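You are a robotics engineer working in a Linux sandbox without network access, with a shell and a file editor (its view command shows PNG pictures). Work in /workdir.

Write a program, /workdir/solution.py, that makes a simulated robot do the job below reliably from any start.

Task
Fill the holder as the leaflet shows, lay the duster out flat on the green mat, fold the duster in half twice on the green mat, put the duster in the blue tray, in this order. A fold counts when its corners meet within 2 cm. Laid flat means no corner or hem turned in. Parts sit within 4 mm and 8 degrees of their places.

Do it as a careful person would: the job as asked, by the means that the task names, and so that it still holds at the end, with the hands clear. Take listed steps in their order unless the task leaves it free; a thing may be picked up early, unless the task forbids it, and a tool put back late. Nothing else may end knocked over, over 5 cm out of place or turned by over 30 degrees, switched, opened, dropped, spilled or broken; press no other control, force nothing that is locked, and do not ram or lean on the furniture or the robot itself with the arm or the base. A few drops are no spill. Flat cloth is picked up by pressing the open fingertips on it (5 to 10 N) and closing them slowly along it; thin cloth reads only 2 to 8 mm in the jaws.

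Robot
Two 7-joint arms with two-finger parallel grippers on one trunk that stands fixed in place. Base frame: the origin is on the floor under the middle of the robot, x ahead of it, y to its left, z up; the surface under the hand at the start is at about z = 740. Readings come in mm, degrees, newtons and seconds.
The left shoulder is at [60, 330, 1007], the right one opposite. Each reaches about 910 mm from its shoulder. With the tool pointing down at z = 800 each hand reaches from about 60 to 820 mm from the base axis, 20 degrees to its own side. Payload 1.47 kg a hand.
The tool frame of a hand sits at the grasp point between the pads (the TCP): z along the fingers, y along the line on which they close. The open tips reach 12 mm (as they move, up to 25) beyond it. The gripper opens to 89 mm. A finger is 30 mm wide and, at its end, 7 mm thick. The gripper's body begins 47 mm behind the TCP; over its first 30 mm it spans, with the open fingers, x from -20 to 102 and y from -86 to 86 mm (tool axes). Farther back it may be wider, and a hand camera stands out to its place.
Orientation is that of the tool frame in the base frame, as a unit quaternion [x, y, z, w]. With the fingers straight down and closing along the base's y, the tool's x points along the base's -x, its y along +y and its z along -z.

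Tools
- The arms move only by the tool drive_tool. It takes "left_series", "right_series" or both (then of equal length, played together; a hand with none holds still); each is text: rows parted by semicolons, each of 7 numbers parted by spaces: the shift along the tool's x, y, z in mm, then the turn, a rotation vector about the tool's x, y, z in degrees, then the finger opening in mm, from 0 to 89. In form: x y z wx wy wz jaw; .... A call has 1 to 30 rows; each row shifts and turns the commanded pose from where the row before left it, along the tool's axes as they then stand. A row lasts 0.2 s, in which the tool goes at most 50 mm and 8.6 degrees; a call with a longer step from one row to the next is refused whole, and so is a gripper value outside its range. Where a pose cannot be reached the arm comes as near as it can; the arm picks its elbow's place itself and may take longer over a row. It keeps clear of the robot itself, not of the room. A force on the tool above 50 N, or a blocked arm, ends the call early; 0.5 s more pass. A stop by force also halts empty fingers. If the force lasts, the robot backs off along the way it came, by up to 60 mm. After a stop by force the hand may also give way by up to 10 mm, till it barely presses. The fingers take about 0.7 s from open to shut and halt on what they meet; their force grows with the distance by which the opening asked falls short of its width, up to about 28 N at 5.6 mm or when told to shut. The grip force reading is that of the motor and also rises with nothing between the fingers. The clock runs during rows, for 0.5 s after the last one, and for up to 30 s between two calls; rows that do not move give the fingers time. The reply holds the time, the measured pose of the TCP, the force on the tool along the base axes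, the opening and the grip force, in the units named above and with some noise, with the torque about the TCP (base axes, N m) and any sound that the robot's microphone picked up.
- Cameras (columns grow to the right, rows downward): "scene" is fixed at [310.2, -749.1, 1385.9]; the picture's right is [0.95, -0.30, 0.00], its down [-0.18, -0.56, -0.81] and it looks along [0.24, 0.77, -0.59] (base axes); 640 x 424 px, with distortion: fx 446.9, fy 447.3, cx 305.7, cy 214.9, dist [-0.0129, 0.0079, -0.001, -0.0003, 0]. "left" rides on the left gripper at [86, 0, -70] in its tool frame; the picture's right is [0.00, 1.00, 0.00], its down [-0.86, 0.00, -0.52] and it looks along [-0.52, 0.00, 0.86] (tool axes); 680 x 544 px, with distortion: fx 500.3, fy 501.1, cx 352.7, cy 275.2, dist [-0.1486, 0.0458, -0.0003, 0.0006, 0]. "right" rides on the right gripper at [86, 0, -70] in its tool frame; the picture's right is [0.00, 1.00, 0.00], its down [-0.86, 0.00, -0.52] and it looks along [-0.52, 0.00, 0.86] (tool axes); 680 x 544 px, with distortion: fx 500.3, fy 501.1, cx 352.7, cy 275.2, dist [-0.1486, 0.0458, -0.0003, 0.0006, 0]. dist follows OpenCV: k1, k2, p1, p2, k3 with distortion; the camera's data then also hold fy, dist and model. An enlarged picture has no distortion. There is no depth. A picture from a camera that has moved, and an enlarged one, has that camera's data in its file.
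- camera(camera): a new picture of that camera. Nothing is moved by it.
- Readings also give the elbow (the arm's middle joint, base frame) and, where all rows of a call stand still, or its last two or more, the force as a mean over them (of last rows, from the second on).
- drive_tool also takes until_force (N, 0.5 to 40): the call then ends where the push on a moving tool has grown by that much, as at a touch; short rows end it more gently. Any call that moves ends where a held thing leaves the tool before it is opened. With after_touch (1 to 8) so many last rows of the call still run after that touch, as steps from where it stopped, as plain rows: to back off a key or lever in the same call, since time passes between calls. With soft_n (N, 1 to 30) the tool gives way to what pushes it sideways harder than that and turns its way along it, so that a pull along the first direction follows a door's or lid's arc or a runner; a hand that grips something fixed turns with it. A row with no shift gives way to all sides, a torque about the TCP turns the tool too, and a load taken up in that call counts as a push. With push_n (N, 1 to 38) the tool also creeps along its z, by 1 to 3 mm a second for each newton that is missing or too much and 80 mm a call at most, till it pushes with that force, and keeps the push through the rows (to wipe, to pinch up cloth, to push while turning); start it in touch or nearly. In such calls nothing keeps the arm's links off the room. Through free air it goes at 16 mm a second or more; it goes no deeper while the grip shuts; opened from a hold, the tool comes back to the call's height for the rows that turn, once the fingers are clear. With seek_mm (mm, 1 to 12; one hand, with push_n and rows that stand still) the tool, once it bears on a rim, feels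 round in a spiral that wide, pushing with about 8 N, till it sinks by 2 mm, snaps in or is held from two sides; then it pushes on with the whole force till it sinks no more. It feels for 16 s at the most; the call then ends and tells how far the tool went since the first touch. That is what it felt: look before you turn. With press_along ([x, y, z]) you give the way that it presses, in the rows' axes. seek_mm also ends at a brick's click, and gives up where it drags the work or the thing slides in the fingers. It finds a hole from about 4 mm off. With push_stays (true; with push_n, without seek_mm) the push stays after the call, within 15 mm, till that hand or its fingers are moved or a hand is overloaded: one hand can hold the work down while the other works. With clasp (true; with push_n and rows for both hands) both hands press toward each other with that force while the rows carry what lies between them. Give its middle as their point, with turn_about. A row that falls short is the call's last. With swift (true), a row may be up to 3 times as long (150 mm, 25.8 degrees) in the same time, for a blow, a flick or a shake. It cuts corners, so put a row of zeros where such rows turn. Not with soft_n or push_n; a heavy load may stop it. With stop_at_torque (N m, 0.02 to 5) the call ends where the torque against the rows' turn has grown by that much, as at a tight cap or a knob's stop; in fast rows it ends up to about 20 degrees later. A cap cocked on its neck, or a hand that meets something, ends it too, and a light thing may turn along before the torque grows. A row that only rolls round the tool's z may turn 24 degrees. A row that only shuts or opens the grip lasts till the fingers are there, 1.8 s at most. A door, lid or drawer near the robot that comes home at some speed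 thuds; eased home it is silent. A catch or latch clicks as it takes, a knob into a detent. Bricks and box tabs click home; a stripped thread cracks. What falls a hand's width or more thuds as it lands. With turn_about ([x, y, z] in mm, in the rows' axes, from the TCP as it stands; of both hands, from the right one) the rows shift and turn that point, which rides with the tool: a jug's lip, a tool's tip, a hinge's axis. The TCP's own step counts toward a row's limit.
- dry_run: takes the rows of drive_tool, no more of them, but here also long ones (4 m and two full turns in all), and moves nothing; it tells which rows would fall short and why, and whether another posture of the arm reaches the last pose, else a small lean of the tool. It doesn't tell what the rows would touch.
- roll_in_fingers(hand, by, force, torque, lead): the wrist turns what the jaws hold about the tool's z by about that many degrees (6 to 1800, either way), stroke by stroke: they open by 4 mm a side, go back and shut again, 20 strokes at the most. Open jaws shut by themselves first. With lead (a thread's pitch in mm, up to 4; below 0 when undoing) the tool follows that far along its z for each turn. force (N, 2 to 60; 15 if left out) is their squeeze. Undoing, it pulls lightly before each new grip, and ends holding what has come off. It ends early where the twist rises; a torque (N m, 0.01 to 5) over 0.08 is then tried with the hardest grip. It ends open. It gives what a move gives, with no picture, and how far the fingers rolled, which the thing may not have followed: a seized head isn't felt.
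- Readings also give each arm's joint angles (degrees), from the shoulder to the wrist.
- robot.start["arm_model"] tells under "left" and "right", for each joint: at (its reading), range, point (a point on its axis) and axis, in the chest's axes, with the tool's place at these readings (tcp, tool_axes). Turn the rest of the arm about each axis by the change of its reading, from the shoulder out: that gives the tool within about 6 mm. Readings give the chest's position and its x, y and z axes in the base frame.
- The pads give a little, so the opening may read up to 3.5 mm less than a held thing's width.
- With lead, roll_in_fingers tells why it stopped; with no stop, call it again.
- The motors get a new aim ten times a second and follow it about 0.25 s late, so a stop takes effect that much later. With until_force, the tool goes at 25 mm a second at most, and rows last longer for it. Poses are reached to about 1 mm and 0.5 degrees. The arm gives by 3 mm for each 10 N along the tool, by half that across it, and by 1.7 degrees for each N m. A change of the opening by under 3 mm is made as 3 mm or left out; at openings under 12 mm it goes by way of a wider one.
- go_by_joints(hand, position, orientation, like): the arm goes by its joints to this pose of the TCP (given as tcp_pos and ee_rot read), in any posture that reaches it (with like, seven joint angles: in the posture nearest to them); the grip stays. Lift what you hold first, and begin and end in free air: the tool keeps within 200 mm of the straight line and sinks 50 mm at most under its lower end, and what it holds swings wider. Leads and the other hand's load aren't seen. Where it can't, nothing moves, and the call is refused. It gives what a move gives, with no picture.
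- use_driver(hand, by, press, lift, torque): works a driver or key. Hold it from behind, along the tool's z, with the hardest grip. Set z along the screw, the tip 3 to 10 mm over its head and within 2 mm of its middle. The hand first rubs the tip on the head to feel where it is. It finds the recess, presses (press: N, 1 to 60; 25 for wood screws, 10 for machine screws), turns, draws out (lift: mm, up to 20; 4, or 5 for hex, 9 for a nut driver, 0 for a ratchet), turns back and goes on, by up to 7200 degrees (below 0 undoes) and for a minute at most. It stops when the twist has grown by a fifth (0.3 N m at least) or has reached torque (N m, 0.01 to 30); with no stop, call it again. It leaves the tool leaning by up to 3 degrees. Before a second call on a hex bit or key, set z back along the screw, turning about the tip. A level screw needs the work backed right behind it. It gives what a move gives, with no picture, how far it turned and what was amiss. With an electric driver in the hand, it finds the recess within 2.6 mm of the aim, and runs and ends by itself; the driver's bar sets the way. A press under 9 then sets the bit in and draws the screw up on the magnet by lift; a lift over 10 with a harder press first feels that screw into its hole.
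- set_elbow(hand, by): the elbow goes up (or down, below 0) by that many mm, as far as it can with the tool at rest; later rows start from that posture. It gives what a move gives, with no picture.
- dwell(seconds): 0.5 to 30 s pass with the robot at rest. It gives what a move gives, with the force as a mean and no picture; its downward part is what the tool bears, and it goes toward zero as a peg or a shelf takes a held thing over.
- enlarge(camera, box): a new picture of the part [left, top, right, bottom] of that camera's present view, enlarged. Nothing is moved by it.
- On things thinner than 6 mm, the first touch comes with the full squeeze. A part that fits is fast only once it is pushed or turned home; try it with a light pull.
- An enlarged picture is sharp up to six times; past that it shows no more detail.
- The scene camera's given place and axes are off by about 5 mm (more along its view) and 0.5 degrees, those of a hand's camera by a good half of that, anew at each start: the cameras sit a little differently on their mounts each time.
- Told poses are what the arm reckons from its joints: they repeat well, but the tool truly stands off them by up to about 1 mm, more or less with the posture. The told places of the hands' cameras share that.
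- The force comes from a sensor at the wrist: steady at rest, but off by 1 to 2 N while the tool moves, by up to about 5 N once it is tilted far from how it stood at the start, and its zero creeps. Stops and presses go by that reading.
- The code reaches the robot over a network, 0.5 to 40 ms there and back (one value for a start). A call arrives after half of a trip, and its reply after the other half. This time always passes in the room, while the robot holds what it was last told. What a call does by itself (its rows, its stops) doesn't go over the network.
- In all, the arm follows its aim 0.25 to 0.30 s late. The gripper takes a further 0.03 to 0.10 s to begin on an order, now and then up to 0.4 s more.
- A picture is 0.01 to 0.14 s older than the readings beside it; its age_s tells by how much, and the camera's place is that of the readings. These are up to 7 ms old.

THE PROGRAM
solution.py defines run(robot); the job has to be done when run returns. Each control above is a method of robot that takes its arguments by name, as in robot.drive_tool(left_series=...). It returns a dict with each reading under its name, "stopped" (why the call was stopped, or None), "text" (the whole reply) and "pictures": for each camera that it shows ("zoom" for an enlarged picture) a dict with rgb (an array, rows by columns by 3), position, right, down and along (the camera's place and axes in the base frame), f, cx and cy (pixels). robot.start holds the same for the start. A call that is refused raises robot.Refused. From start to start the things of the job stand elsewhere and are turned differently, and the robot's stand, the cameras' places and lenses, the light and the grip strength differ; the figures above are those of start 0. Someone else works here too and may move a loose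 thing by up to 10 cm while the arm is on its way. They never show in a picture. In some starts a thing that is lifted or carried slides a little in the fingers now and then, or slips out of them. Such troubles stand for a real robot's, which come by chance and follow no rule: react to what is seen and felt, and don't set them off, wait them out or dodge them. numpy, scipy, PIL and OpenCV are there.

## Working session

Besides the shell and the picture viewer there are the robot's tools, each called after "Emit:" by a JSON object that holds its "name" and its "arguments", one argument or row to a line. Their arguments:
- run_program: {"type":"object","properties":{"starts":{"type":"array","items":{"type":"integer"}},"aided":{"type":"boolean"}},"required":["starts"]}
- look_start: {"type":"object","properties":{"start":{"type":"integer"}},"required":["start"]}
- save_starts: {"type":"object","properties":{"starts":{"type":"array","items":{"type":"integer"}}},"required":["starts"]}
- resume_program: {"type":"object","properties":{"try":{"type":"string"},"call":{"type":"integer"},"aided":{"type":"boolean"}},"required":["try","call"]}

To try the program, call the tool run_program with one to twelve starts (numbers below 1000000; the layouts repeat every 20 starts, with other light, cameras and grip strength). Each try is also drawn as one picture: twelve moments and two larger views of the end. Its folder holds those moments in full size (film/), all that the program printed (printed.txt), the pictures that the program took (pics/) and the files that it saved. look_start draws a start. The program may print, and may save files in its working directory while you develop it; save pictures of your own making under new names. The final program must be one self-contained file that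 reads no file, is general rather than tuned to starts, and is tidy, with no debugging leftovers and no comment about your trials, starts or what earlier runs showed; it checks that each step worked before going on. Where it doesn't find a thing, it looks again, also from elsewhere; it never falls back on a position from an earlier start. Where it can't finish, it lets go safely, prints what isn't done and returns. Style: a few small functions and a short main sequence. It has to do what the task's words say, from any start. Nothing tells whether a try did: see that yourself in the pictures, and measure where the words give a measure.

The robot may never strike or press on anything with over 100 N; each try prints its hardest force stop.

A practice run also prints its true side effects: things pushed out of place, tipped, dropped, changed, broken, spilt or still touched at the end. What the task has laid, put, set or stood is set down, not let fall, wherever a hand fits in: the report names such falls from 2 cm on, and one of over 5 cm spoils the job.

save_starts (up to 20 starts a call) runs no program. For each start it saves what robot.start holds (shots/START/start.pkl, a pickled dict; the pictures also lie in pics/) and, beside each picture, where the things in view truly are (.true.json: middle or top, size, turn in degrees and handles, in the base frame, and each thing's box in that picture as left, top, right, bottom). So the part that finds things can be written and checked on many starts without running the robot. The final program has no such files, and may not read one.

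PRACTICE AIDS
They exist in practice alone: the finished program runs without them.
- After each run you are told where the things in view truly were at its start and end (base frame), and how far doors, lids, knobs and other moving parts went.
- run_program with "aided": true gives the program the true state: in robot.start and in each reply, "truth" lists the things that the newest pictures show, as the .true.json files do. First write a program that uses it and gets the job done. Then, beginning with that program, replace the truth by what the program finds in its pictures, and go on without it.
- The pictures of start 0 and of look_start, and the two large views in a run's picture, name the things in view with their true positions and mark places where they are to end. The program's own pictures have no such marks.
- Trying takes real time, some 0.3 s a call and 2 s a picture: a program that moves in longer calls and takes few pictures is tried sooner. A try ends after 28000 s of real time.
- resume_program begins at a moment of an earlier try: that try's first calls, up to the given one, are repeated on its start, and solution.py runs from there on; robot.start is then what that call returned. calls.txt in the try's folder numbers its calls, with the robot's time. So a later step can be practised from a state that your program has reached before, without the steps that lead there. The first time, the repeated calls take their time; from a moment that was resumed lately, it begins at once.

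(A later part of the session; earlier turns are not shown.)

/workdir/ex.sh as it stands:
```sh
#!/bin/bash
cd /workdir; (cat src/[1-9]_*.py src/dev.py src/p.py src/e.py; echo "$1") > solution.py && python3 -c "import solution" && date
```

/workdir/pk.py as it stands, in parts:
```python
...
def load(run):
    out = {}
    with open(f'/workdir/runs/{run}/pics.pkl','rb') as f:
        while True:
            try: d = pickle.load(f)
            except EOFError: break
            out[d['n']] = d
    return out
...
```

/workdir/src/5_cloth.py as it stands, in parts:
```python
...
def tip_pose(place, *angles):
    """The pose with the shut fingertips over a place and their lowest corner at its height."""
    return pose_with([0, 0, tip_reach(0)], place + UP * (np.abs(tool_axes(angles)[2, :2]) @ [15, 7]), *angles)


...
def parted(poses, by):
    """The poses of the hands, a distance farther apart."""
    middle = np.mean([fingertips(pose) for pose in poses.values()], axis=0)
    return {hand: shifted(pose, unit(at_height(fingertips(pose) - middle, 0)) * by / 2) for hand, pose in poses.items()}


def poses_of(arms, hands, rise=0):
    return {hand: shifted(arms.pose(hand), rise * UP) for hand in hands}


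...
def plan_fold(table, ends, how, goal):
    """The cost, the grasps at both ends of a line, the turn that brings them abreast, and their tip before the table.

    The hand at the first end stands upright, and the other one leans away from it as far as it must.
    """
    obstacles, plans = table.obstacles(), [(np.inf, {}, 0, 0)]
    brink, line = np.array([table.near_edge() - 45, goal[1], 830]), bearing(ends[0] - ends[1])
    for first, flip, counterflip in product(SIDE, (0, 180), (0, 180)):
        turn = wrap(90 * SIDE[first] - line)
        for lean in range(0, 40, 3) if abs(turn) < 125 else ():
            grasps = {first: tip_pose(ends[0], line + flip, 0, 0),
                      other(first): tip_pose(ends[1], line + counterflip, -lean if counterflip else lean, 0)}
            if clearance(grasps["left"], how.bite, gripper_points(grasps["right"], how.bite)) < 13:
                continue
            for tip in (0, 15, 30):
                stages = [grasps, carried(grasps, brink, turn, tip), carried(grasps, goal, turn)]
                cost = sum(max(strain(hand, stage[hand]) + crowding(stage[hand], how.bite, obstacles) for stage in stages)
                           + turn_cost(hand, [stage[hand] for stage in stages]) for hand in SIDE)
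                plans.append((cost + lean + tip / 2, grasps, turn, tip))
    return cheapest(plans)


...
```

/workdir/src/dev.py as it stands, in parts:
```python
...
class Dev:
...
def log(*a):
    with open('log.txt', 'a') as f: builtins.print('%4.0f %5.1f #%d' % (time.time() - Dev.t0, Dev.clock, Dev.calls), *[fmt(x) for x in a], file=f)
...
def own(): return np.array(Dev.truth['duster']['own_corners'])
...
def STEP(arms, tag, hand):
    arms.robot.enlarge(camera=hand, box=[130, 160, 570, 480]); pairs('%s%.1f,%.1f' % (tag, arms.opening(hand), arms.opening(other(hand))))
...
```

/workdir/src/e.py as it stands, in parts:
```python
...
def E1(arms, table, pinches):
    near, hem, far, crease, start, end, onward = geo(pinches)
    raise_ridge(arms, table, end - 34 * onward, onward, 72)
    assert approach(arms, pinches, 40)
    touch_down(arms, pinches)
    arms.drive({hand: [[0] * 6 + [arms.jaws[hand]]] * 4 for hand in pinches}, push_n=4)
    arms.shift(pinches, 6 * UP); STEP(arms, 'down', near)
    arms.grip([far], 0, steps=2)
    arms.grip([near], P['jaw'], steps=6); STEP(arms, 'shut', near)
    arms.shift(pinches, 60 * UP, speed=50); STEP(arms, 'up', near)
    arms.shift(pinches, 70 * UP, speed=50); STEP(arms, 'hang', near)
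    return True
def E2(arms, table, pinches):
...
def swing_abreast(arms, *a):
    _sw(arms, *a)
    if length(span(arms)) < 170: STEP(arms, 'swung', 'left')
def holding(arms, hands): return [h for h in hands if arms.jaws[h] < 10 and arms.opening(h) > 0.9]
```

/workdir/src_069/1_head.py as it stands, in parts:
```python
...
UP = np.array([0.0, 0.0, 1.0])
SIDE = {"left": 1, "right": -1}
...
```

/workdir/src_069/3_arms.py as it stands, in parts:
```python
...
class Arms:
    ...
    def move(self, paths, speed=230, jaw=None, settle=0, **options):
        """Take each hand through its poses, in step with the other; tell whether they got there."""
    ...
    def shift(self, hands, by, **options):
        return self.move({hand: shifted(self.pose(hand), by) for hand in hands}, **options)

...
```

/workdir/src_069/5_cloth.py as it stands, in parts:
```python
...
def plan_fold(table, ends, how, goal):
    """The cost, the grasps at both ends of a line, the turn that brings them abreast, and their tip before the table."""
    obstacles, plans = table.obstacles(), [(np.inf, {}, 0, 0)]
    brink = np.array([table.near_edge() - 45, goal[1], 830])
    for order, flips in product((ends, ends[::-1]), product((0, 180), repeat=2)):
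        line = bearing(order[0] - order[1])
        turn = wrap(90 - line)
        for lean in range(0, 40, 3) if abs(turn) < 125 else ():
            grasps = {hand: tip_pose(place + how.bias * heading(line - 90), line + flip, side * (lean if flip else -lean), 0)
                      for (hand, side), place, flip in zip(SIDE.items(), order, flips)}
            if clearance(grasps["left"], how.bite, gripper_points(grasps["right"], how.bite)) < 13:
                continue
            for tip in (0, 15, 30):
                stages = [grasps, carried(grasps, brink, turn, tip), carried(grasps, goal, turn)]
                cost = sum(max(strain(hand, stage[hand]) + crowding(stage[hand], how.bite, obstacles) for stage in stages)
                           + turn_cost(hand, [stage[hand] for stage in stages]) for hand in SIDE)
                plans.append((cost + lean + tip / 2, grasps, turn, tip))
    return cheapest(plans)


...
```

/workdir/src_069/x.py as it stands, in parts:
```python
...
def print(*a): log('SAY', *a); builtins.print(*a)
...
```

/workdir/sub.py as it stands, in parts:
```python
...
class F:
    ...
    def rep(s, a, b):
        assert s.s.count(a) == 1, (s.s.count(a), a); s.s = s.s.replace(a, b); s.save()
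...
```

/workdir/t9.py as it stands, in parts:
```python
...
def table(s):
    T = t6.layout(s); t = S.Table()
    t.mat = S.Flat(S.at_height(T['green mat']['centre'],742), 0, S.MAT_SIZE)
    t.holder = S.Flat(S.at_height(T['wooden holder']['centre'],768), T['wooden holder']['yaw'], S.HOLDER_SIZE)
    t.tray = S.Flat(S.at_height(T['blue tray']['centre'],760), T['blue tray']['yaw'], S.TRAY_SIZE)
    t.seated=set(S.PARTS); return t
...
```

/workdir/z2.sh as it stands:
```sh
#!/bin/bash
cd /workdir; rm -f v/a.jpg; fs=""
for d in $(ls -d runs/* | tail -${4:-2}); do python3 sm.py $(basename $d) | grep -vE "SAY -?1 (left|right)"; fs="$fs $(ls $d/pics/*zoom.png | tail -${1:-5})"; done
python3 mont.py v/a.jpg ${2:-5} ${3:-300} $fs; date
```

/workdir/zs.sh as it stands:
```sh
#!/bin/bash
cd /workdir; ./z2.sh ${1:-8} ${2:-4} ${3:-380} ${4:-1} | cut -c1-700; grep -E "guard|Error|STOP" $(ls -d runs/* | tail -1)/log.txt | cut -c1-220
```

View /workdir/v/a.jpg

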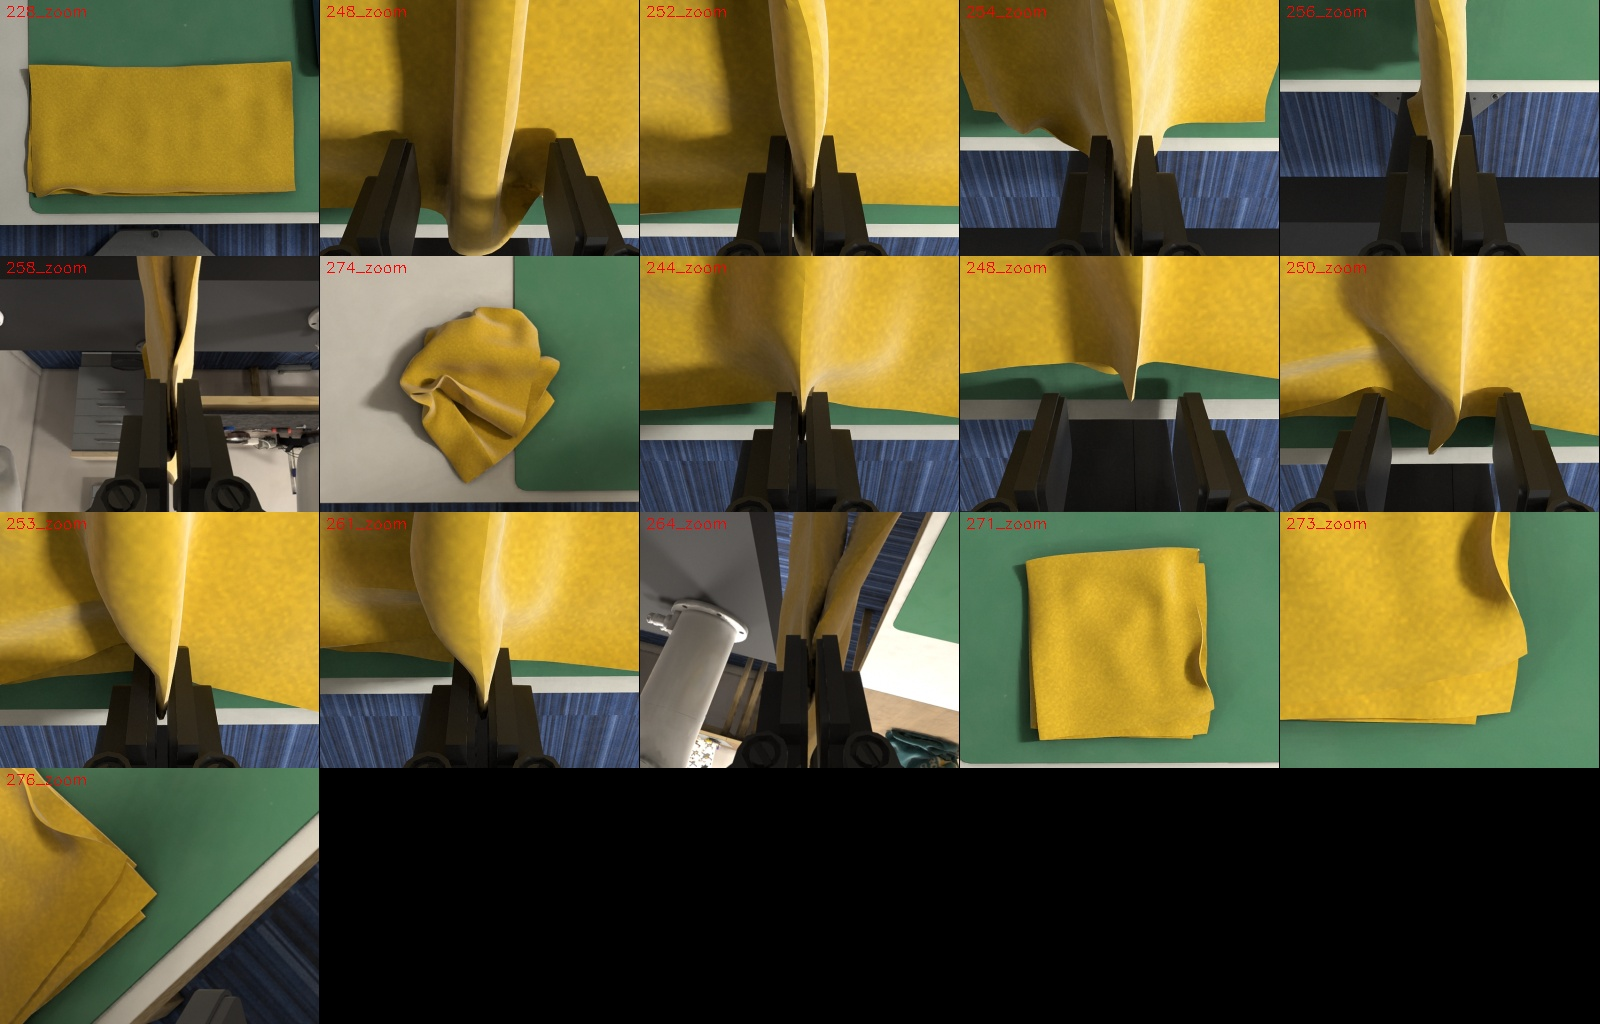

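```bash
cd /workdir; grep -A22 "pinch up" runs/072_start123/log.txt | cut -c1-170
```

```text
 147 451.5 #24 SAY pinch up6.1,3.5 [-2,1] [17,-9] 154
 155 453.7 #25   mv l [482.2,-16.4,905.1,-179.7,38.6,-0.5] F [0.8,-0.1,-0.3] w 3.50 q [42,52,-23,54,33,113,24]
 155 453.7 #25   mv r [366.8,-16.2,903.5,-179.8,-0.0,-0.1] F [0.5,0.2,0.4] w 6.10 q [-8,-2,53,130,2,52,44]
 157 453.7 #26 SAY pinch hang6.1,3.5 [-14,-4] [-6,-10] 1
 164 455.3 #27   mv l [481.2,-14.8,1004.7,-179.8,38.8,-0.2] F [1.1,0.1,-0.1] w 3.50 q [32,61,-16,21,37,133,37]
 164 455.3 #27   mv r [366.8,-15.5,1011.7,-179.7,-0.0,-0.1] F [0.4,0.2,0.0] w 6.10 q [-7,-11,48,117,9,70,38]
 164 455.3 #27   NOTE left : the arm is stretched; short by 8.0 mm and 0.0 degrees)
 166 455.3 #28 SAY pinch swung3.5,6.1 [-15,-2] [-4,-8] 1
 176 457.1 #29   mv l [481.6,-25.1,968.2,-179.9,38.6,-0.0] F [0.6,0.2,-0.3] w 4.00 q [36,54,-16,39,32,122,32]
 176 457.1 #29   mv r [314.3,-40.5,926.7,-133.4,-0.1,-7.8] F [0.2,0.5,0.5] w 6.70 q [5,-17,37,138,21,58,-17]
 176 457.1 #29   STOP stopped in row 7 (right hand): the held thing left the tool; the commanded pose is now the measured one
 176 457.1 #29 HELD (6.70)  
 182 458.6 #30   mv r [314.3,-40.6,926.7,-133.5,-0.2,-7.8] F [0.2,0.5,0.6] w 25.60 q [5,-17,37,138,21,58,-17]
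 185 459.4 #31   mv r [314.2,-40.8,932.8,-133.5,-0.2,-7.7] F [0.3,0.3,0.3] w 25.60 q [6,-17,37,137,21,59,-17]
 190 460.7 #32   mv r [315.2,-151.2,932.5,-133.5,-0.3,-7.9] F [0.5,0.3,0.3] w 25.60 q [4,-30,24,148,21,64,-32]
 199 463.1 #33   mv r [429.9,-399.5,1060.6,-179.7,-15.1,0.1] F [0.5,0.4,0.3] w 25.60 q [-22,-32,7,135,9,63,-18]
 226 468.2 #34   mv l [452.7,-93.3,1077.0,89.9,-9.8,-10.1] F [0.6,-0.4,0.8] w 3.50 q [54,8,-7,93,0,65,-42]
 248 472.8 #35   mv l [436.8,212.9,781.3,89.8,-0.0,0.2] F [-0.2,-0.3,2.1] w 3.50 q [43,8,-25,144,7,29,-78]
 248 472.8 #35 HELD (3.50)  
 253 474.3 #36   mv l [436.5,213.2,780.3,90.0,-0.0,0.2] F [0.1,0.0,0.9] w 25.60 q [43,8,-25,144,7,29,-78]
 257 475.3 #37   mv l [436.3,232.8,786.5,90.0,-0.0,0.2] F [0.0,-0.1,0.5] w 25.60 q [41,6,-26,146,5,30,-79]
 261 477.4 #38   mv l [436.0,342.8,900.7,90.0,-0.0,0.2] F [-0.1,-0.3,0.6] w 25.60 q [32,-15,-33,142,-10,52,-84]
 261 477.4 #38 ACT fold_second None
```

```bash
cd /workdir; python3 - <<'E'
from sub import F
f=F('5_cloth.py')
f.rep('''their tip before the table.

    The hand at the first end stands upright, and the other one leans away from it as far as it must.
    """''','''their tip before the table."""''')
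f.rep("tip_pose(ends[0], line + flip, 0, 0)","tip_pose(ends[0], line + flip, lean if flip else -lean, 0)")
e=F('e.py')
e.rep("""    arms.shift(pinches, 60 * UP, speed=50); STEP(arms, 'up', near)
    arms.shift(pinches, 70 * UP, speed=50); STEP(arms, 'hang', near)
""","""    arms.move(parted(poses_of(arms, SIDE, 18), -3), speed=60)
""")
e.rep("STEP(arms, 'swung', 'left')","STEP(arms, 'swung', 'left'); log('SAY', 'pinch z', (own()[Dev.order][:, 2] - own()[:, 2].min()).astype(int))")
E
./ex.sh "take_halved = E1; P = dict(jaw=7); FOLDS = (FOLDS[0], Fold([5, 7], [20, 16], 46, 9)); TOW = True"
```

```text
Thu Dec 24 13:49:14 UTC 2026
```

Emit:
{"name": "resume_program", "arguments": {
  "try": "044_start123",
  "call": 190,
  "aided": true
}}

```text
start 123: the program ran to its end; ended at 513 s after 59 calls; force stops 0; side effects: none; picture: runs/074_start123/film.png
truly, at the start (base frame, mm): wooden holder middle [716.0, -7.0, 753.0], turned -84.0 degrees; spray bottle middle [468.0, 69.0, 799.0], turned -14.0 degrees; glue stick middle [553.0, -24.0, 786.0], turned -6.0 degrees; grease pot middle [505.0, -101.0, 766.0], turned -39.0 degrees; oil bottle middle [363.0, 134.0, 790.0], turned -144.0 degrees; nozzle tube middle [641.0, 97.0, 774.0], turned -147.0 degrees; duster middle [498.0, 218.0, 758.0], its own corners [[581.0, 281.0, 741.0], [567.0, 190.0, 757.0], [416.0, 181.0, 742.0], [417.0, 275.0, 745.0]], 25% lying open; green mat top [497.0, -48.0, 742.0], turned -90.0 degrees; blue tray top [574.0, -269.0, 745.0], turned -175.0 degrees; blue tray middle [574.0, -269.0, 752.0], turned -175.0 degrees
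truly, at the end (base frame, mm): wooden holder middle [717.0, -7.0, 753.0], turned -84.0 degrees; spray bottle middle [707.0, 85.0, 806.0], turned 35.0 degrees; glue stick middle [712.0, 40.0, 793.0], turned -36.0 degrees; grease pot middle [716.0, -10.0, 773.0], turned -59.0 degrees; oil bottle middle [722.0, -64.0, 798.0], turned -154.0 degrees; nozzle tube middle [728.0, -103.0, 781.0], turned -86.0 degrees; duster middle [568.0, -262.0, 750.0], its own corners [[500.0, -202.0, 750.0], [498.0, -216.0, 754.0], [496.0, -205.0, 747.0], [499.0, -198.0, 747.0]], 26% lying open; green mat top [497.0, -48.0, 742.0], turned -90.0 degrees; blue tray top [574.0, -269.0, 745.0], turned -175.0 degrees; blue tray middle [574.0, -269.0, 752.0], turned -175.0 degrees
```

```bash
cd /workdir; ./zs.sh 10 5 320 1
```

```text
== 074_start123 pokes 0 seats 0 ups 0 stops 0 notes 0; end 373s
50 P(30 3 50 38) Ps [-4,2] [10,-6] 274 Pdown46.4,45.6 [-3,2] [12,-6] 234 Pshut5.6,4.0 [3,-3] [16,-9] 220 Pswung4.0,5.6 [-3,16] [9,-7] -4 Pz [7,0,2,24] (4.0 6.7) 102>fold_second 26 #31 p4 d[3,7,10,3] e[142,148,143,140] GAP 20 [[7,-5,0],[0,-5,1],[15,-12,7]]
!SAY STACK u [-8,-2,-1,-16] v [-8,-13,-8,-1] z [0,0,1,7] gap 19/20 top 22
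(1.9)>put_away 25 #53 p9 d[2,6,4,10] e[140,143,138,139] GAP 19 [[-3,-7,0],[1,-4,3],[-1,-18,7]]
Pin -18 [-3,5] !SAY STACK u [-9,-2,-6,-20] v [0,-4,-5,-2] z [4,4,7,11] gap 18/19 top 25
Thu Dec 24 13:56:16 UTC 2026
```

View /workdir/v/a.jpg

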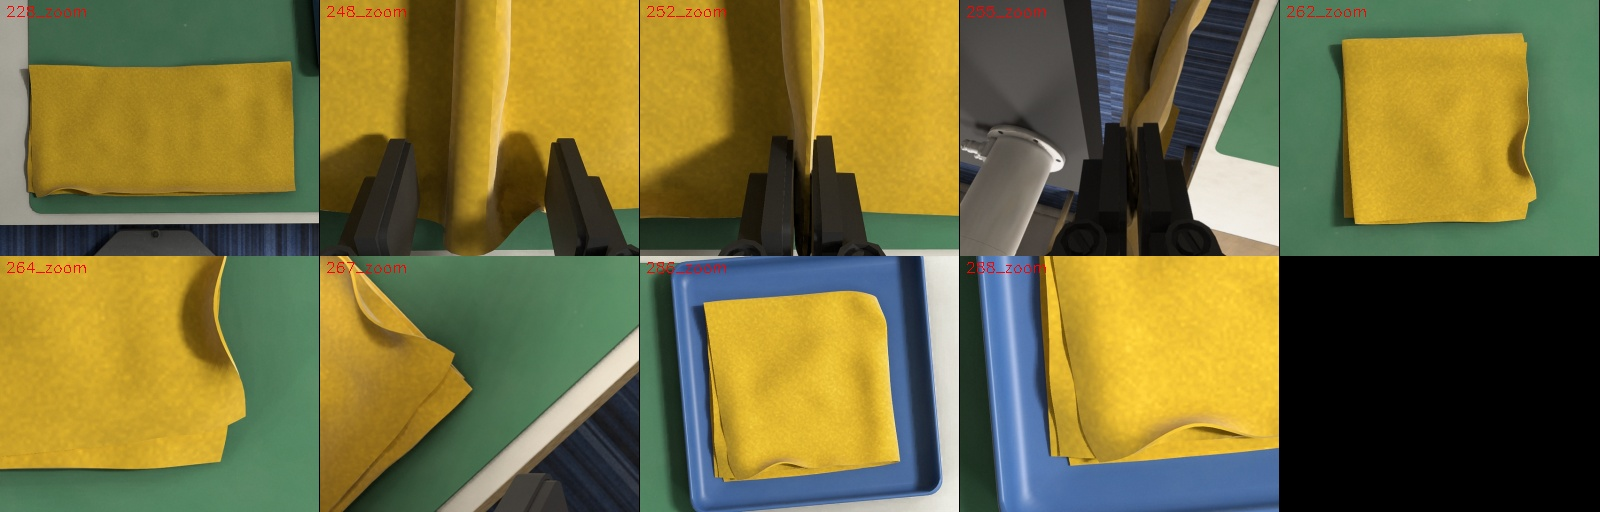

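```bash
cd /workdir; python3 - <<'E'
import pk, numpy as np
for run in ('069_start153','069_start152'):
    D=pk.load(run); last=None
    for n,d in D.items():
        t=d['truth'].get('spray bottle')
        if t and (last is None or np.abs(np.array(t['centre'])-last).max()>2): last=np.array(t['centre']); print(run,n,d['clock'],last)
E
grep -vE "fit_flat|see_part|see_holder|see_tray" runs/069_start142/log.txt | tail -62 | cut -c1-150
```

```text
069_start153 1 7.1 [363. -95. 799.]
069_start153 7 31.1 [485. -81. 855.]
069_start153 8 43.6 [ 517. -109.  808.]
069_start153 91 1105.8 [ 860. -522.  757.]
069_start152 1 7.1 [549. -97. 799.]
069_start152 7 30.1 [659. -46. 856.]
069_start152 8 41.0 [692. -24. 809.]
 459 252.6 #160   mv r [706.6,-352.5,834.7,100.0,-19.7,0.2] F [-0.6,-0.4,-0.4] w 29.70 q [44,61,-62,81,36,61,65]
 460 253.7 #161   mv r [705.9,-352.2,904.5,99.9,-19.6,0.1] F [-0.5,0.0,-0.4] w 29.70 q [44,56,-65,78,32,68,65]
 460 253.7 #161 seat glue stick -> None
 464 257.8 #162   mv l [430.8,399.3,1059.8,-179.9,-14.9,0.3] F [0.1,0.0,-0.1] w 88.90 q [-5,-32,-6,135,0,62,-10]
 464 257.8 #162   mv r [378.9,-289.6,935.3,-169.5,-31.1,0.5] F [-0.5,0.1,-0.2] w 88.90 q [161,58,-148,172,50,38,-37]
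 468 259.9 #164   mv l [429.7,400.1,1060.4,180.0,-15.2,-0.2] F [0.2,0.0,-0.1] w 66.00 q [-5,-32,-6,136,-1,62,-10]
 468 259.9 #164   mv r [486.1,-269.1,824.5,-170.2,-7.7,-0.0] F [-0.1,0.0,-0.2] w 66.00 q [118,-7,-111,143,-13,27,8]
 469 261.6 #165   mv r [485.9,-269.4,795.9,-169.7,-8.0,-0.4] F [-0.4,0.0,-0.1] w 66.00 q [127,-14,-122,143,-27,24,17] until_force
 471 263.1 #166   mv r [485.9,-269.4,796.0,-169.7,-8.0,-0.3] F [-0.4,0.0,-0.2] w 44.90 q [127,-14,-122,143,-27,24,17]
 471 263.1 #166 take right grease pot 66 [485.8,-269.2,795.8,190.0,-8.0,0.0] 28 -> True
 473 263.1 #167 see_held right grease pot ([-5.9,0.0,53.6] [0.14,-0.0,-0.99]) 0.20 1.00 -> ([-5.6,0.1,54.3] [0.13,-0.01,-0.99])
 476 266.5 #168   mv r [676.9,-346.3,925.1,-130.3,-8.2,0.3] F [-0.6,-0.2,-0.7] w 44.90 q [135,-39,-125,89,-28,63,-36]
 478 266.5 #169 see_hole right grease pot -> [712.9,-307.0,766.6]
 481 268.8 #170   mv r [711.3,-307.8,844.9,-129.9,-7.8,0.2] F [-0.1,0.3,-0.9] w 44.90 q [146,-50,-132,82,-35,59,-31]
 483 270.4 #171   mv r [712.8,-308.1,826.0,-130.0,-8.1,-0.0] F [-0.5,0.1,-0.7] w 44.40 q [146,-52,-132,83,-36,56,-30] until_force
 487 273.0 #172   mv r [711.6,-308.2,802.8,-130.0,-8.1,-0.0] F [0.0,0.0,0.0] w 44.40 q [146,-54,-133,84,-38,54,-30] until_force
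 487 273.0 #172   mv touch
 487 273.0 #172 insert right grease pot ([-5.6,0.1,54.3] [0.13,-0.01,-0.99]) [709.7,-309.0,802.9,230.0,-8.0,0.0] [712.9,-307.0,766.6] -> True
 488 274.1 #173   mv r [711.8,-307.6,802.6,-130.0,-7.9,-0.2] F [0.0,-0.2,-0.3] w 52.40 q [147,-54,-133,83,-38,55,-30]
 489 275.3 #174   mv r [711.6,-307.5,873.0,-130.0,-8.0,-0.2] F [-0.6,-0.3,-0.4] w 52.40 q [145,-49,-128,81,-35,62,-31]
 489 275.3 #174 seat grease pot -> None
 494 279.4 #175   mv l [429.8,400.0,1060.3,180.0,-15.2,-0.2] F [-0.1,-0.3,0.0] w 88.90 q [-5,-32,-6,136,-1,62,-10]
 494 279.4 #175   mv r [329.1,-128.7,935.9,149.9,-31.1,0.0] F [0.1,-0.1,-0.3] w 88.90 q [160,74,-112,152,43,62,42]
 497 281.0 #177   mv l [429.9,400.1,1060.3,-179.9,-15.1,0.3] F [0.0,-0.1,-0.2] w 49.90 q [-5,-32,-6,135,-1,62,-10]
 497 281.0 #177   mv r [422.4,-181.0,873.3,150.2,-19.8,0.2] F [-0.3,0.0,-1.0] w 49.90 q [133,50,-102,148,49,44,24]
 499 284.4 #178   mv r [422.6,-181.9,801.3,150.2,-19.9,0.1] F [-0.2,-0.2,-0.4] w 49.90 q [123,45,-83,149,59,31,21] until_force
 501 286.0 #179   mv r [422.7,-181.8,801.5,150.2,-19.9,0.1] F [-0.1,-0.2,0.2] w 27.50 q [123,45,-83,149,59,31,21]
 501 286.0 #179 take right oil bottle 50 [422.4,-181.7,801.3,150.0,-20.0,0.0] 72 -> True
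 502 286.0 #180 see_held right oil bottle ([-16.2,0.1,57.2] [0.34,-0.0,-0.94]) 0.20 1.00 -> ([-16.2,0.5,57.1] [0.36,0.01,-0.93])
 506 289.9 #181   mv r [700.4,-287.1,894.9,-120.1,-20.2,-0.0] F [-0.6,-0.4,-0.5] w 27.50 q [31,38,-43,89,50,62,-88]
 508 289.9 #182 see_hole right oil bottle -> [718.9,-253.9,767.7]
 510 291.5 #183   mv r [716.0,-257.4,849.3,-120.1,-20.2,0.1] F [0.0,0.0,-0.3] w 27.50 q [30,44,-38,87,53,57,-88]
 512 293.1 #184   mv r [716.6,-256.9,830.7,-120.2,-19.7,-0.1] F [-0.5,0.0,-0.7] w 27.50 q [30,46,-39,86,55,57,-89] until_force
 516 295.6 #185   mv r [716.4,-257.9,808.9,-119.7,-20.2,-0.1] F [-0.2,-0.2,0.0] w 27.50 q [29,47,-37,87,56,55,-91] until_force
 516 295.6 #185   mv touch
 516 295.6 #185 insert right oil bottle ([-16.2,0.5,57.1] [0.36,0.01,-0.93]) [716.8,-257.9,808.3,240.0,-20.0,0.0] [718.9,-253.9,767.7] -> True
 518 296.8 #186   mv r [716.4,-257.9,808.9,-119.7,-20.2,-0.1] F [-0.5,0.0,-0.2] w 36.30 q [29,47,-37,87,56,55,-91]
 519 297.9 #187   mv r [715.9,-257.6,878.3,-119.6,-20.0,-0.1] F [-0.5,0.4,-0.4] w 36.30 q [30,41,-39,85,50,60,-86]
 519 297.9 #187 seat oil bottle -> None
 522 301.6 #188   mv l [429.8,400.1,1060.4,-179.9,-15.1,0.3] F [-0.3,-0.1,-0.2] w 88.90 q [-5,-32,-6,135,-1,62,-10]
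 522 301.6 #188   mv r [503.8,-55.5,935.4,-149.9,-31.2,0.3] F [-0.6,0.0,-0.5] w 88.90 q [77,-4,-46,139,-15,13,13]
 526 303.4 #190   mv l [430.1,399.8,1060.1,180.0,-14.6,-0.1] F [0.1,-0.2,-0.1] w 38.10 q [-5,-32,-6,135,-1,62,-10]
 526 303.4 #190   mv r [596.4,1.4,838.7,-150.3,-8.0,-0.1] F [-0.8,-0.5,-0.6] w 37.60 q [60,38,-34,94,28,48,-15]
 527 305.3 #191   mv r [597.3,0.3,806.6,-149.9,-7.9,-0.1] F [-0.3,-0.1,0.1] w 37.60 q [59,42,-34,95,31,45,-17] until_force
 529 307.0 #192   mv r [597.0,0.5,806.7,-149.9,-8.0,-0.1] F [-0.2,0.0,-0.2] w 16.10 q [59,42,-34,95,31,45,-17]
 529 307.0 #192 take right nozzle tube 38 [596.8,1.0,805.8,210.0,-8.0,0.0] 34 -> True
 531 307.0 #193 see_held right nozzle tube ([-7.2,0.2,63.5] [0.14,-0.0,-0.99]) 0.20 1.00 -> ([-6.6,-0.8,63.6] [0.16,-0.01,-0.99])
 536 310.2 #194   mv r [693.1,-190.0,956.1,-117.6,-7.9,0.1] F [-0.2,-0.6,-0.2] w 0.00 q [33,36,-33,74,27,71,-65]
 536 310.2 #194   STOP stopped in row 11 (right hand): the held thing left the tool; the commanded pose is now the measured one
 536 310.2 #194   NOTE heardd
 536 310.2 #194 seat nozzle tube -> None
 539 313.1 #195   mv l [487.5,10.0,1106.1,-180.0,-31.0,0.1] F [-0.1,0.0,0.2] w 88.40 q [-2,-10,43,112,-17,53,49]
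 539 313.1 #195   mv r [487.9,-309.9,1106.1,-179.8,-31.2,-0.2] F [-0.2,0.4,0.0] w 88.40 q [29,-35,-20,136,-22,48,19]
 546 313.1 #197     (seat if table.stance(part).axis[2] > 0.9 else turn_up)(arms, table, part)
    ~~~~~~~~~~~~~~~~~~~~~~~~~~~~~~~~~~~~~~~~~~~~~~~~~~~~~~~^^^^^^^^^^^^^^^^^^^
  File "solution.py", line 1852, in g
    r = _f(*a, **k); log(_n, *[x for x in a if not isinstance(x, (Arms, Table))], '->', r); return r
  File "solution.py", line 888, in turn_up
    raise Unfinished(f"the {part.name} has fallen where it cannot be picked up")
<run_path>.Unfinished: the nozzle tube has fallen where it cannot be picked up

 546 313.1 #197 DONE
```

```bash
cd /workdir; grep -E " (take|seat|turn_up|insert) |STOP" runs/069_start142/log.txt | cut -c1-75 | awk '{printf "%s %s %s %s %s; ", $2,$4,$5,$6,$7}'; echo; grep see_part runs/069_start142/log.txt | tail -1 | cut -c1-200; awk '$2>1040 && $2<1108' runs/069_start153/log.txt | grep -vE "fit_flat|see_|mv touch|mv l \[4[23]..., ?(399|400)|mv r \[4[23]...,-(399|400)|TRUE" | sed -E 's/ q \[.*\]//' | cut -c1-130 | head -50; python3 pk.py 4 400 069_start142 $(python3 -c "
import pk; print(max(pk.load('069_start142')))") 069_start153 80 83 85 87 89-91
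```

```text
26.9 take right spray bottle; 35.0 insert right spray bottle; 37.7 seat spray bottle ->; 46.9 take right glue stick; 89.1 insert right glue stick; 100.8 seat glue stick ->; 115.8 take right glue stick; 118.5 STOP stopped in row; 118.5 seat glue stick ->; 134.4 take right glue stick; 175.0 insert right glue stick; 185.5 seat glue stick ->; 203.8 take right glue stick; 207.1 STOP stopped in row; 207.1 seat glue stick ->; 222.5 take right glue stick; 250.9 insert right glue stick; 253.7 seat glue stick ->; 263.1 take right grease pot; 273.0 insert right grease pot; 275.3 seat grease pot ->; 286.0 take right oil bottle; 295.6 insert right oil bottle; 297.9 seat oil bottle ->; 307.0 take right nozzle tube; 310.2 STOP stopped in row; 310.2 seat nozzle tube ->; 
 545 313.1 #197 see_part (pic39 pic40) nozzle tube arr(54772, 3) -> ([683.9,-120.5,757.3] [0.92,0.37,-0.14])
2595 1041.2 #478   mv l [393.9,-189.6,773.8,55.1,11.9,-0.1] F [-0.1,1.9,0.0] w 36.40 until_force
2602 1043.2 #479   mv l [395.6,-191.0,772.9,55.2,11.6,-0.6] F [-0.6,2.7,7.4] w 33.60 push_n
2618 1046.8 #480   mv l [397.4,-191.4,773.0,55.6,11.5,-1.1] F [1.5,1.7,7.4] w 2.40 push_n
2623 1047.8 #481   mv l [394.9,-188.9,783.4,55.0,12.1,-0.2] F [0.2,1.9,-1.2] w 2.40
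2623 1047.8 #481 pinch_up {left:(25.68 [394.0,-190.0,772.8,55.0,12.0,0.0] 36 [-0.0,0.0,0.0] 6.50)} -> True
2646 1052.5 #482   mv l [340.5,-47.0,1128.5,90.0,-0.1,0.1] F [-0.5,1.9,-1.0] w 2.40
2665 1056.6 #483   mv l [328.8,299.6,781.4,90.2,-0.1,15.1] F [-0.4,1.4,-1.3] w 2.40
2665 1056.6 #483 HELD (2.40)  
2670 1058.2 #484   mv l [328.6,299.6,781.3,90.2,0.0,15.0] F [-0.7,2.0,-1.1] w 26.40
2673 1059.2 #485   mv l [329.1,319.2,787.9,90.2,-0.1,15.0] F [-0.3,1.8,-0.6] w 26.40
2675 1061.2 #486   mv l [329.2,429.7,899.9,90.4,-0.2,15.0] F [-0.8,1.3,-1.5] w 26.40
2675 1061.2 #486 ACT drag_out True
2679 1066.3 #487   mv l [265.4,75.7,1104.9,179.7,-30.6,-0.1] F [0.2,2.4,-1.0] w 88.80
2681 1066.3 #488 SEEN p90 area 0.31 flaws [133,133,135,135,40,135,40,135] dents [46,1,88,6] edges [134,268,132,252] frame [[424,22
2681 1066.3 #488 >> spread
2686 1071.0 #489   mv l [375.4,285.6,901.1,-120.7,11.9,0.1] F [-0.5,1.5,-0.9] w 36.00
2686 1071.0 #489   mv r [290.7,-86.1,900.4,84.4,11.9,0.0] F [-0.8,0.5,-0.2] w 36.00
2688 1073.4 #490   mv l [373.5,175.3,817.6,-120.7,11.8,0.1] F [-0.3,1.6,-0.7] w 36.00
2688 1073.4 #490   mv r [293.4,24.9,818.5,84.4,12.2,0.1] F [-0.2,0.6,0.2] w 36.00
2688 1073.4 #490 approach {left:(13.54 [374.6,175.6,772.8,239.2,12.0,0.0] 36 [-12.5,7.5,0.0] 6.50) right:(35.28 [292.6,24.8,772.8,
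2695 1076.3 #491   mv l [375.2,175.4,772.6,-121.2,11.8,-0.1] F [-0.6,2.2,1.2] w 36.00 until_force
2695 1076.3 #491   mv r [292.9,24.9,771.7,83.9,12.2,0.0] F [-0.2,0.7,0.2] w 36.00 until_force
2699 1077.7 #492   mv l [374.9,175.3,771.9,-121.1,11.6,0.0] F [-1.0,2.8,5.8] w 36.40 push_n
2699 1077.7 #492   mv r [293.5,26.0,769.2,83.9,12.0,-0.0] F [-2.2,-1.4,7.7] w 36.40 push_n
2709 1080.1 #493   mv l [365.3,181.8,772.0,-121.0,11.6,0.4] F [1.3,-0.3,6.9] w 6.00 push_n
2709 1080.1 #493   mv r [295.0,26.1,769.4,84.0,11.8,0.0] F [-3.1,0.9,6.4] w 2.80 push_n
2715 1081.6 #494   mv l [362.3,182.1,786.9,-120.9,12.2,-0.2] F [-0.4,1.5,-1.1] w 2.00
2715 1081.6 #494   mv r [295.6,25.5,784.7,84.1,11.9,-0.0] F [-0.3,0.9,-0.2] w 2.80
2715 1081.6 #494 pinch_up {left:(13.54 [374.6,175.6,772.8,239.2,12.0,0.0] 36 [-12.5,7.5,0.0] 6.50) right:(35.28 [292.6,24.8,772.8,
2730 1085.8 #495   mv l [350.4,160.3,1060.5,-92.1,12.2,0.2] F [-0.2,1.7,-0.9] w 2.00
2730 1085.8 #495   mv r [368.3,-9.2,1059.0,113.1,12.1,-0.2] F [-0.5,1.2,-0.1] w 2.80
2735 1087.2 #496   mv l [350.1,162.6,1060.6,-92.0,12.2,0.2] F [-0.1,0.3,-0.6] w 2.00 until_force
2735 1087.2 #496   mv r [367.8,-11.9,1058.5,113.1,12.1,-0.2] F [-0.7,2.5,-0.5] w 2.80 until_force
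2737 1087.9 #497   mv l [351.0,160.5,1060.8,-92.0,12.2,0.2] F [-0.3,1.8,-0.9] w 2.00
2737 1087.9 #497   mv r [368.4,-9.8,1058.7,113.1,12.1,-0.2] F [-0.5,0.9,-0.1] w 2.80
2770 1096.1 #498   mv l [474.4,146.8,777.2,-92.1,14.9,-0.3] F [-0.6,-0.2,1.8] w 2.00
2770 1096.1 #498   mv r [489.4,-26.4,792.0,110.3,10.8,11.7] F [-12.0,-6.9,26.6] w 2.80
2770 1096.1 #498 HELD (2.00 2.80) 165 
2784 1097.7 #499   mv l [474.2,147.7,777.0,-91.9,14.8,-0.2] F [-0.1,1.7,-0.5] w 26.00
2784 1097.7 #499   mv r [490.9,-26.3,791.7,111.2,11.0,12.1] F [-7.0,-6.2,23.6] w 26.00
2795 1098.8 #500   mv l [495.1,147.7,782.2,-91.9,14.9,-0.3] F [-0.3,2.0,-0.7] w 26.00
2795 1098.8 #500   mv r [504.9,-23.7,782.8,113.1,14.8,14.9] F [0.0,1.3,0.3] w 26.00
2803 1100.9 #501   mv l [494.3,258.2,900.7,-91.9,14.9,-0.2] F [0.0,1.6,-0.7] w 26.00
2803 1100.9 #501   mv r [505.0,-132.9,900.7,113.1,14.8,14.9] F [-0.6,1.5,0.0] w 26.00
2803 1100.9 #501 ACT spread True
2813 1105.8 #502   mv l [427.5,98.0,1055.1,179.9,-30.9,-0.0] F [0.2,2.2,-1.0] w 88.80
2813 1105.8 #502   mv r [428.0,-182.7,1056.0,179.9,-30.9,0.1] F [-0.6,0.5,-0.1] w 88.80
2822 1105.8 #504 holder_is_full -> True
```

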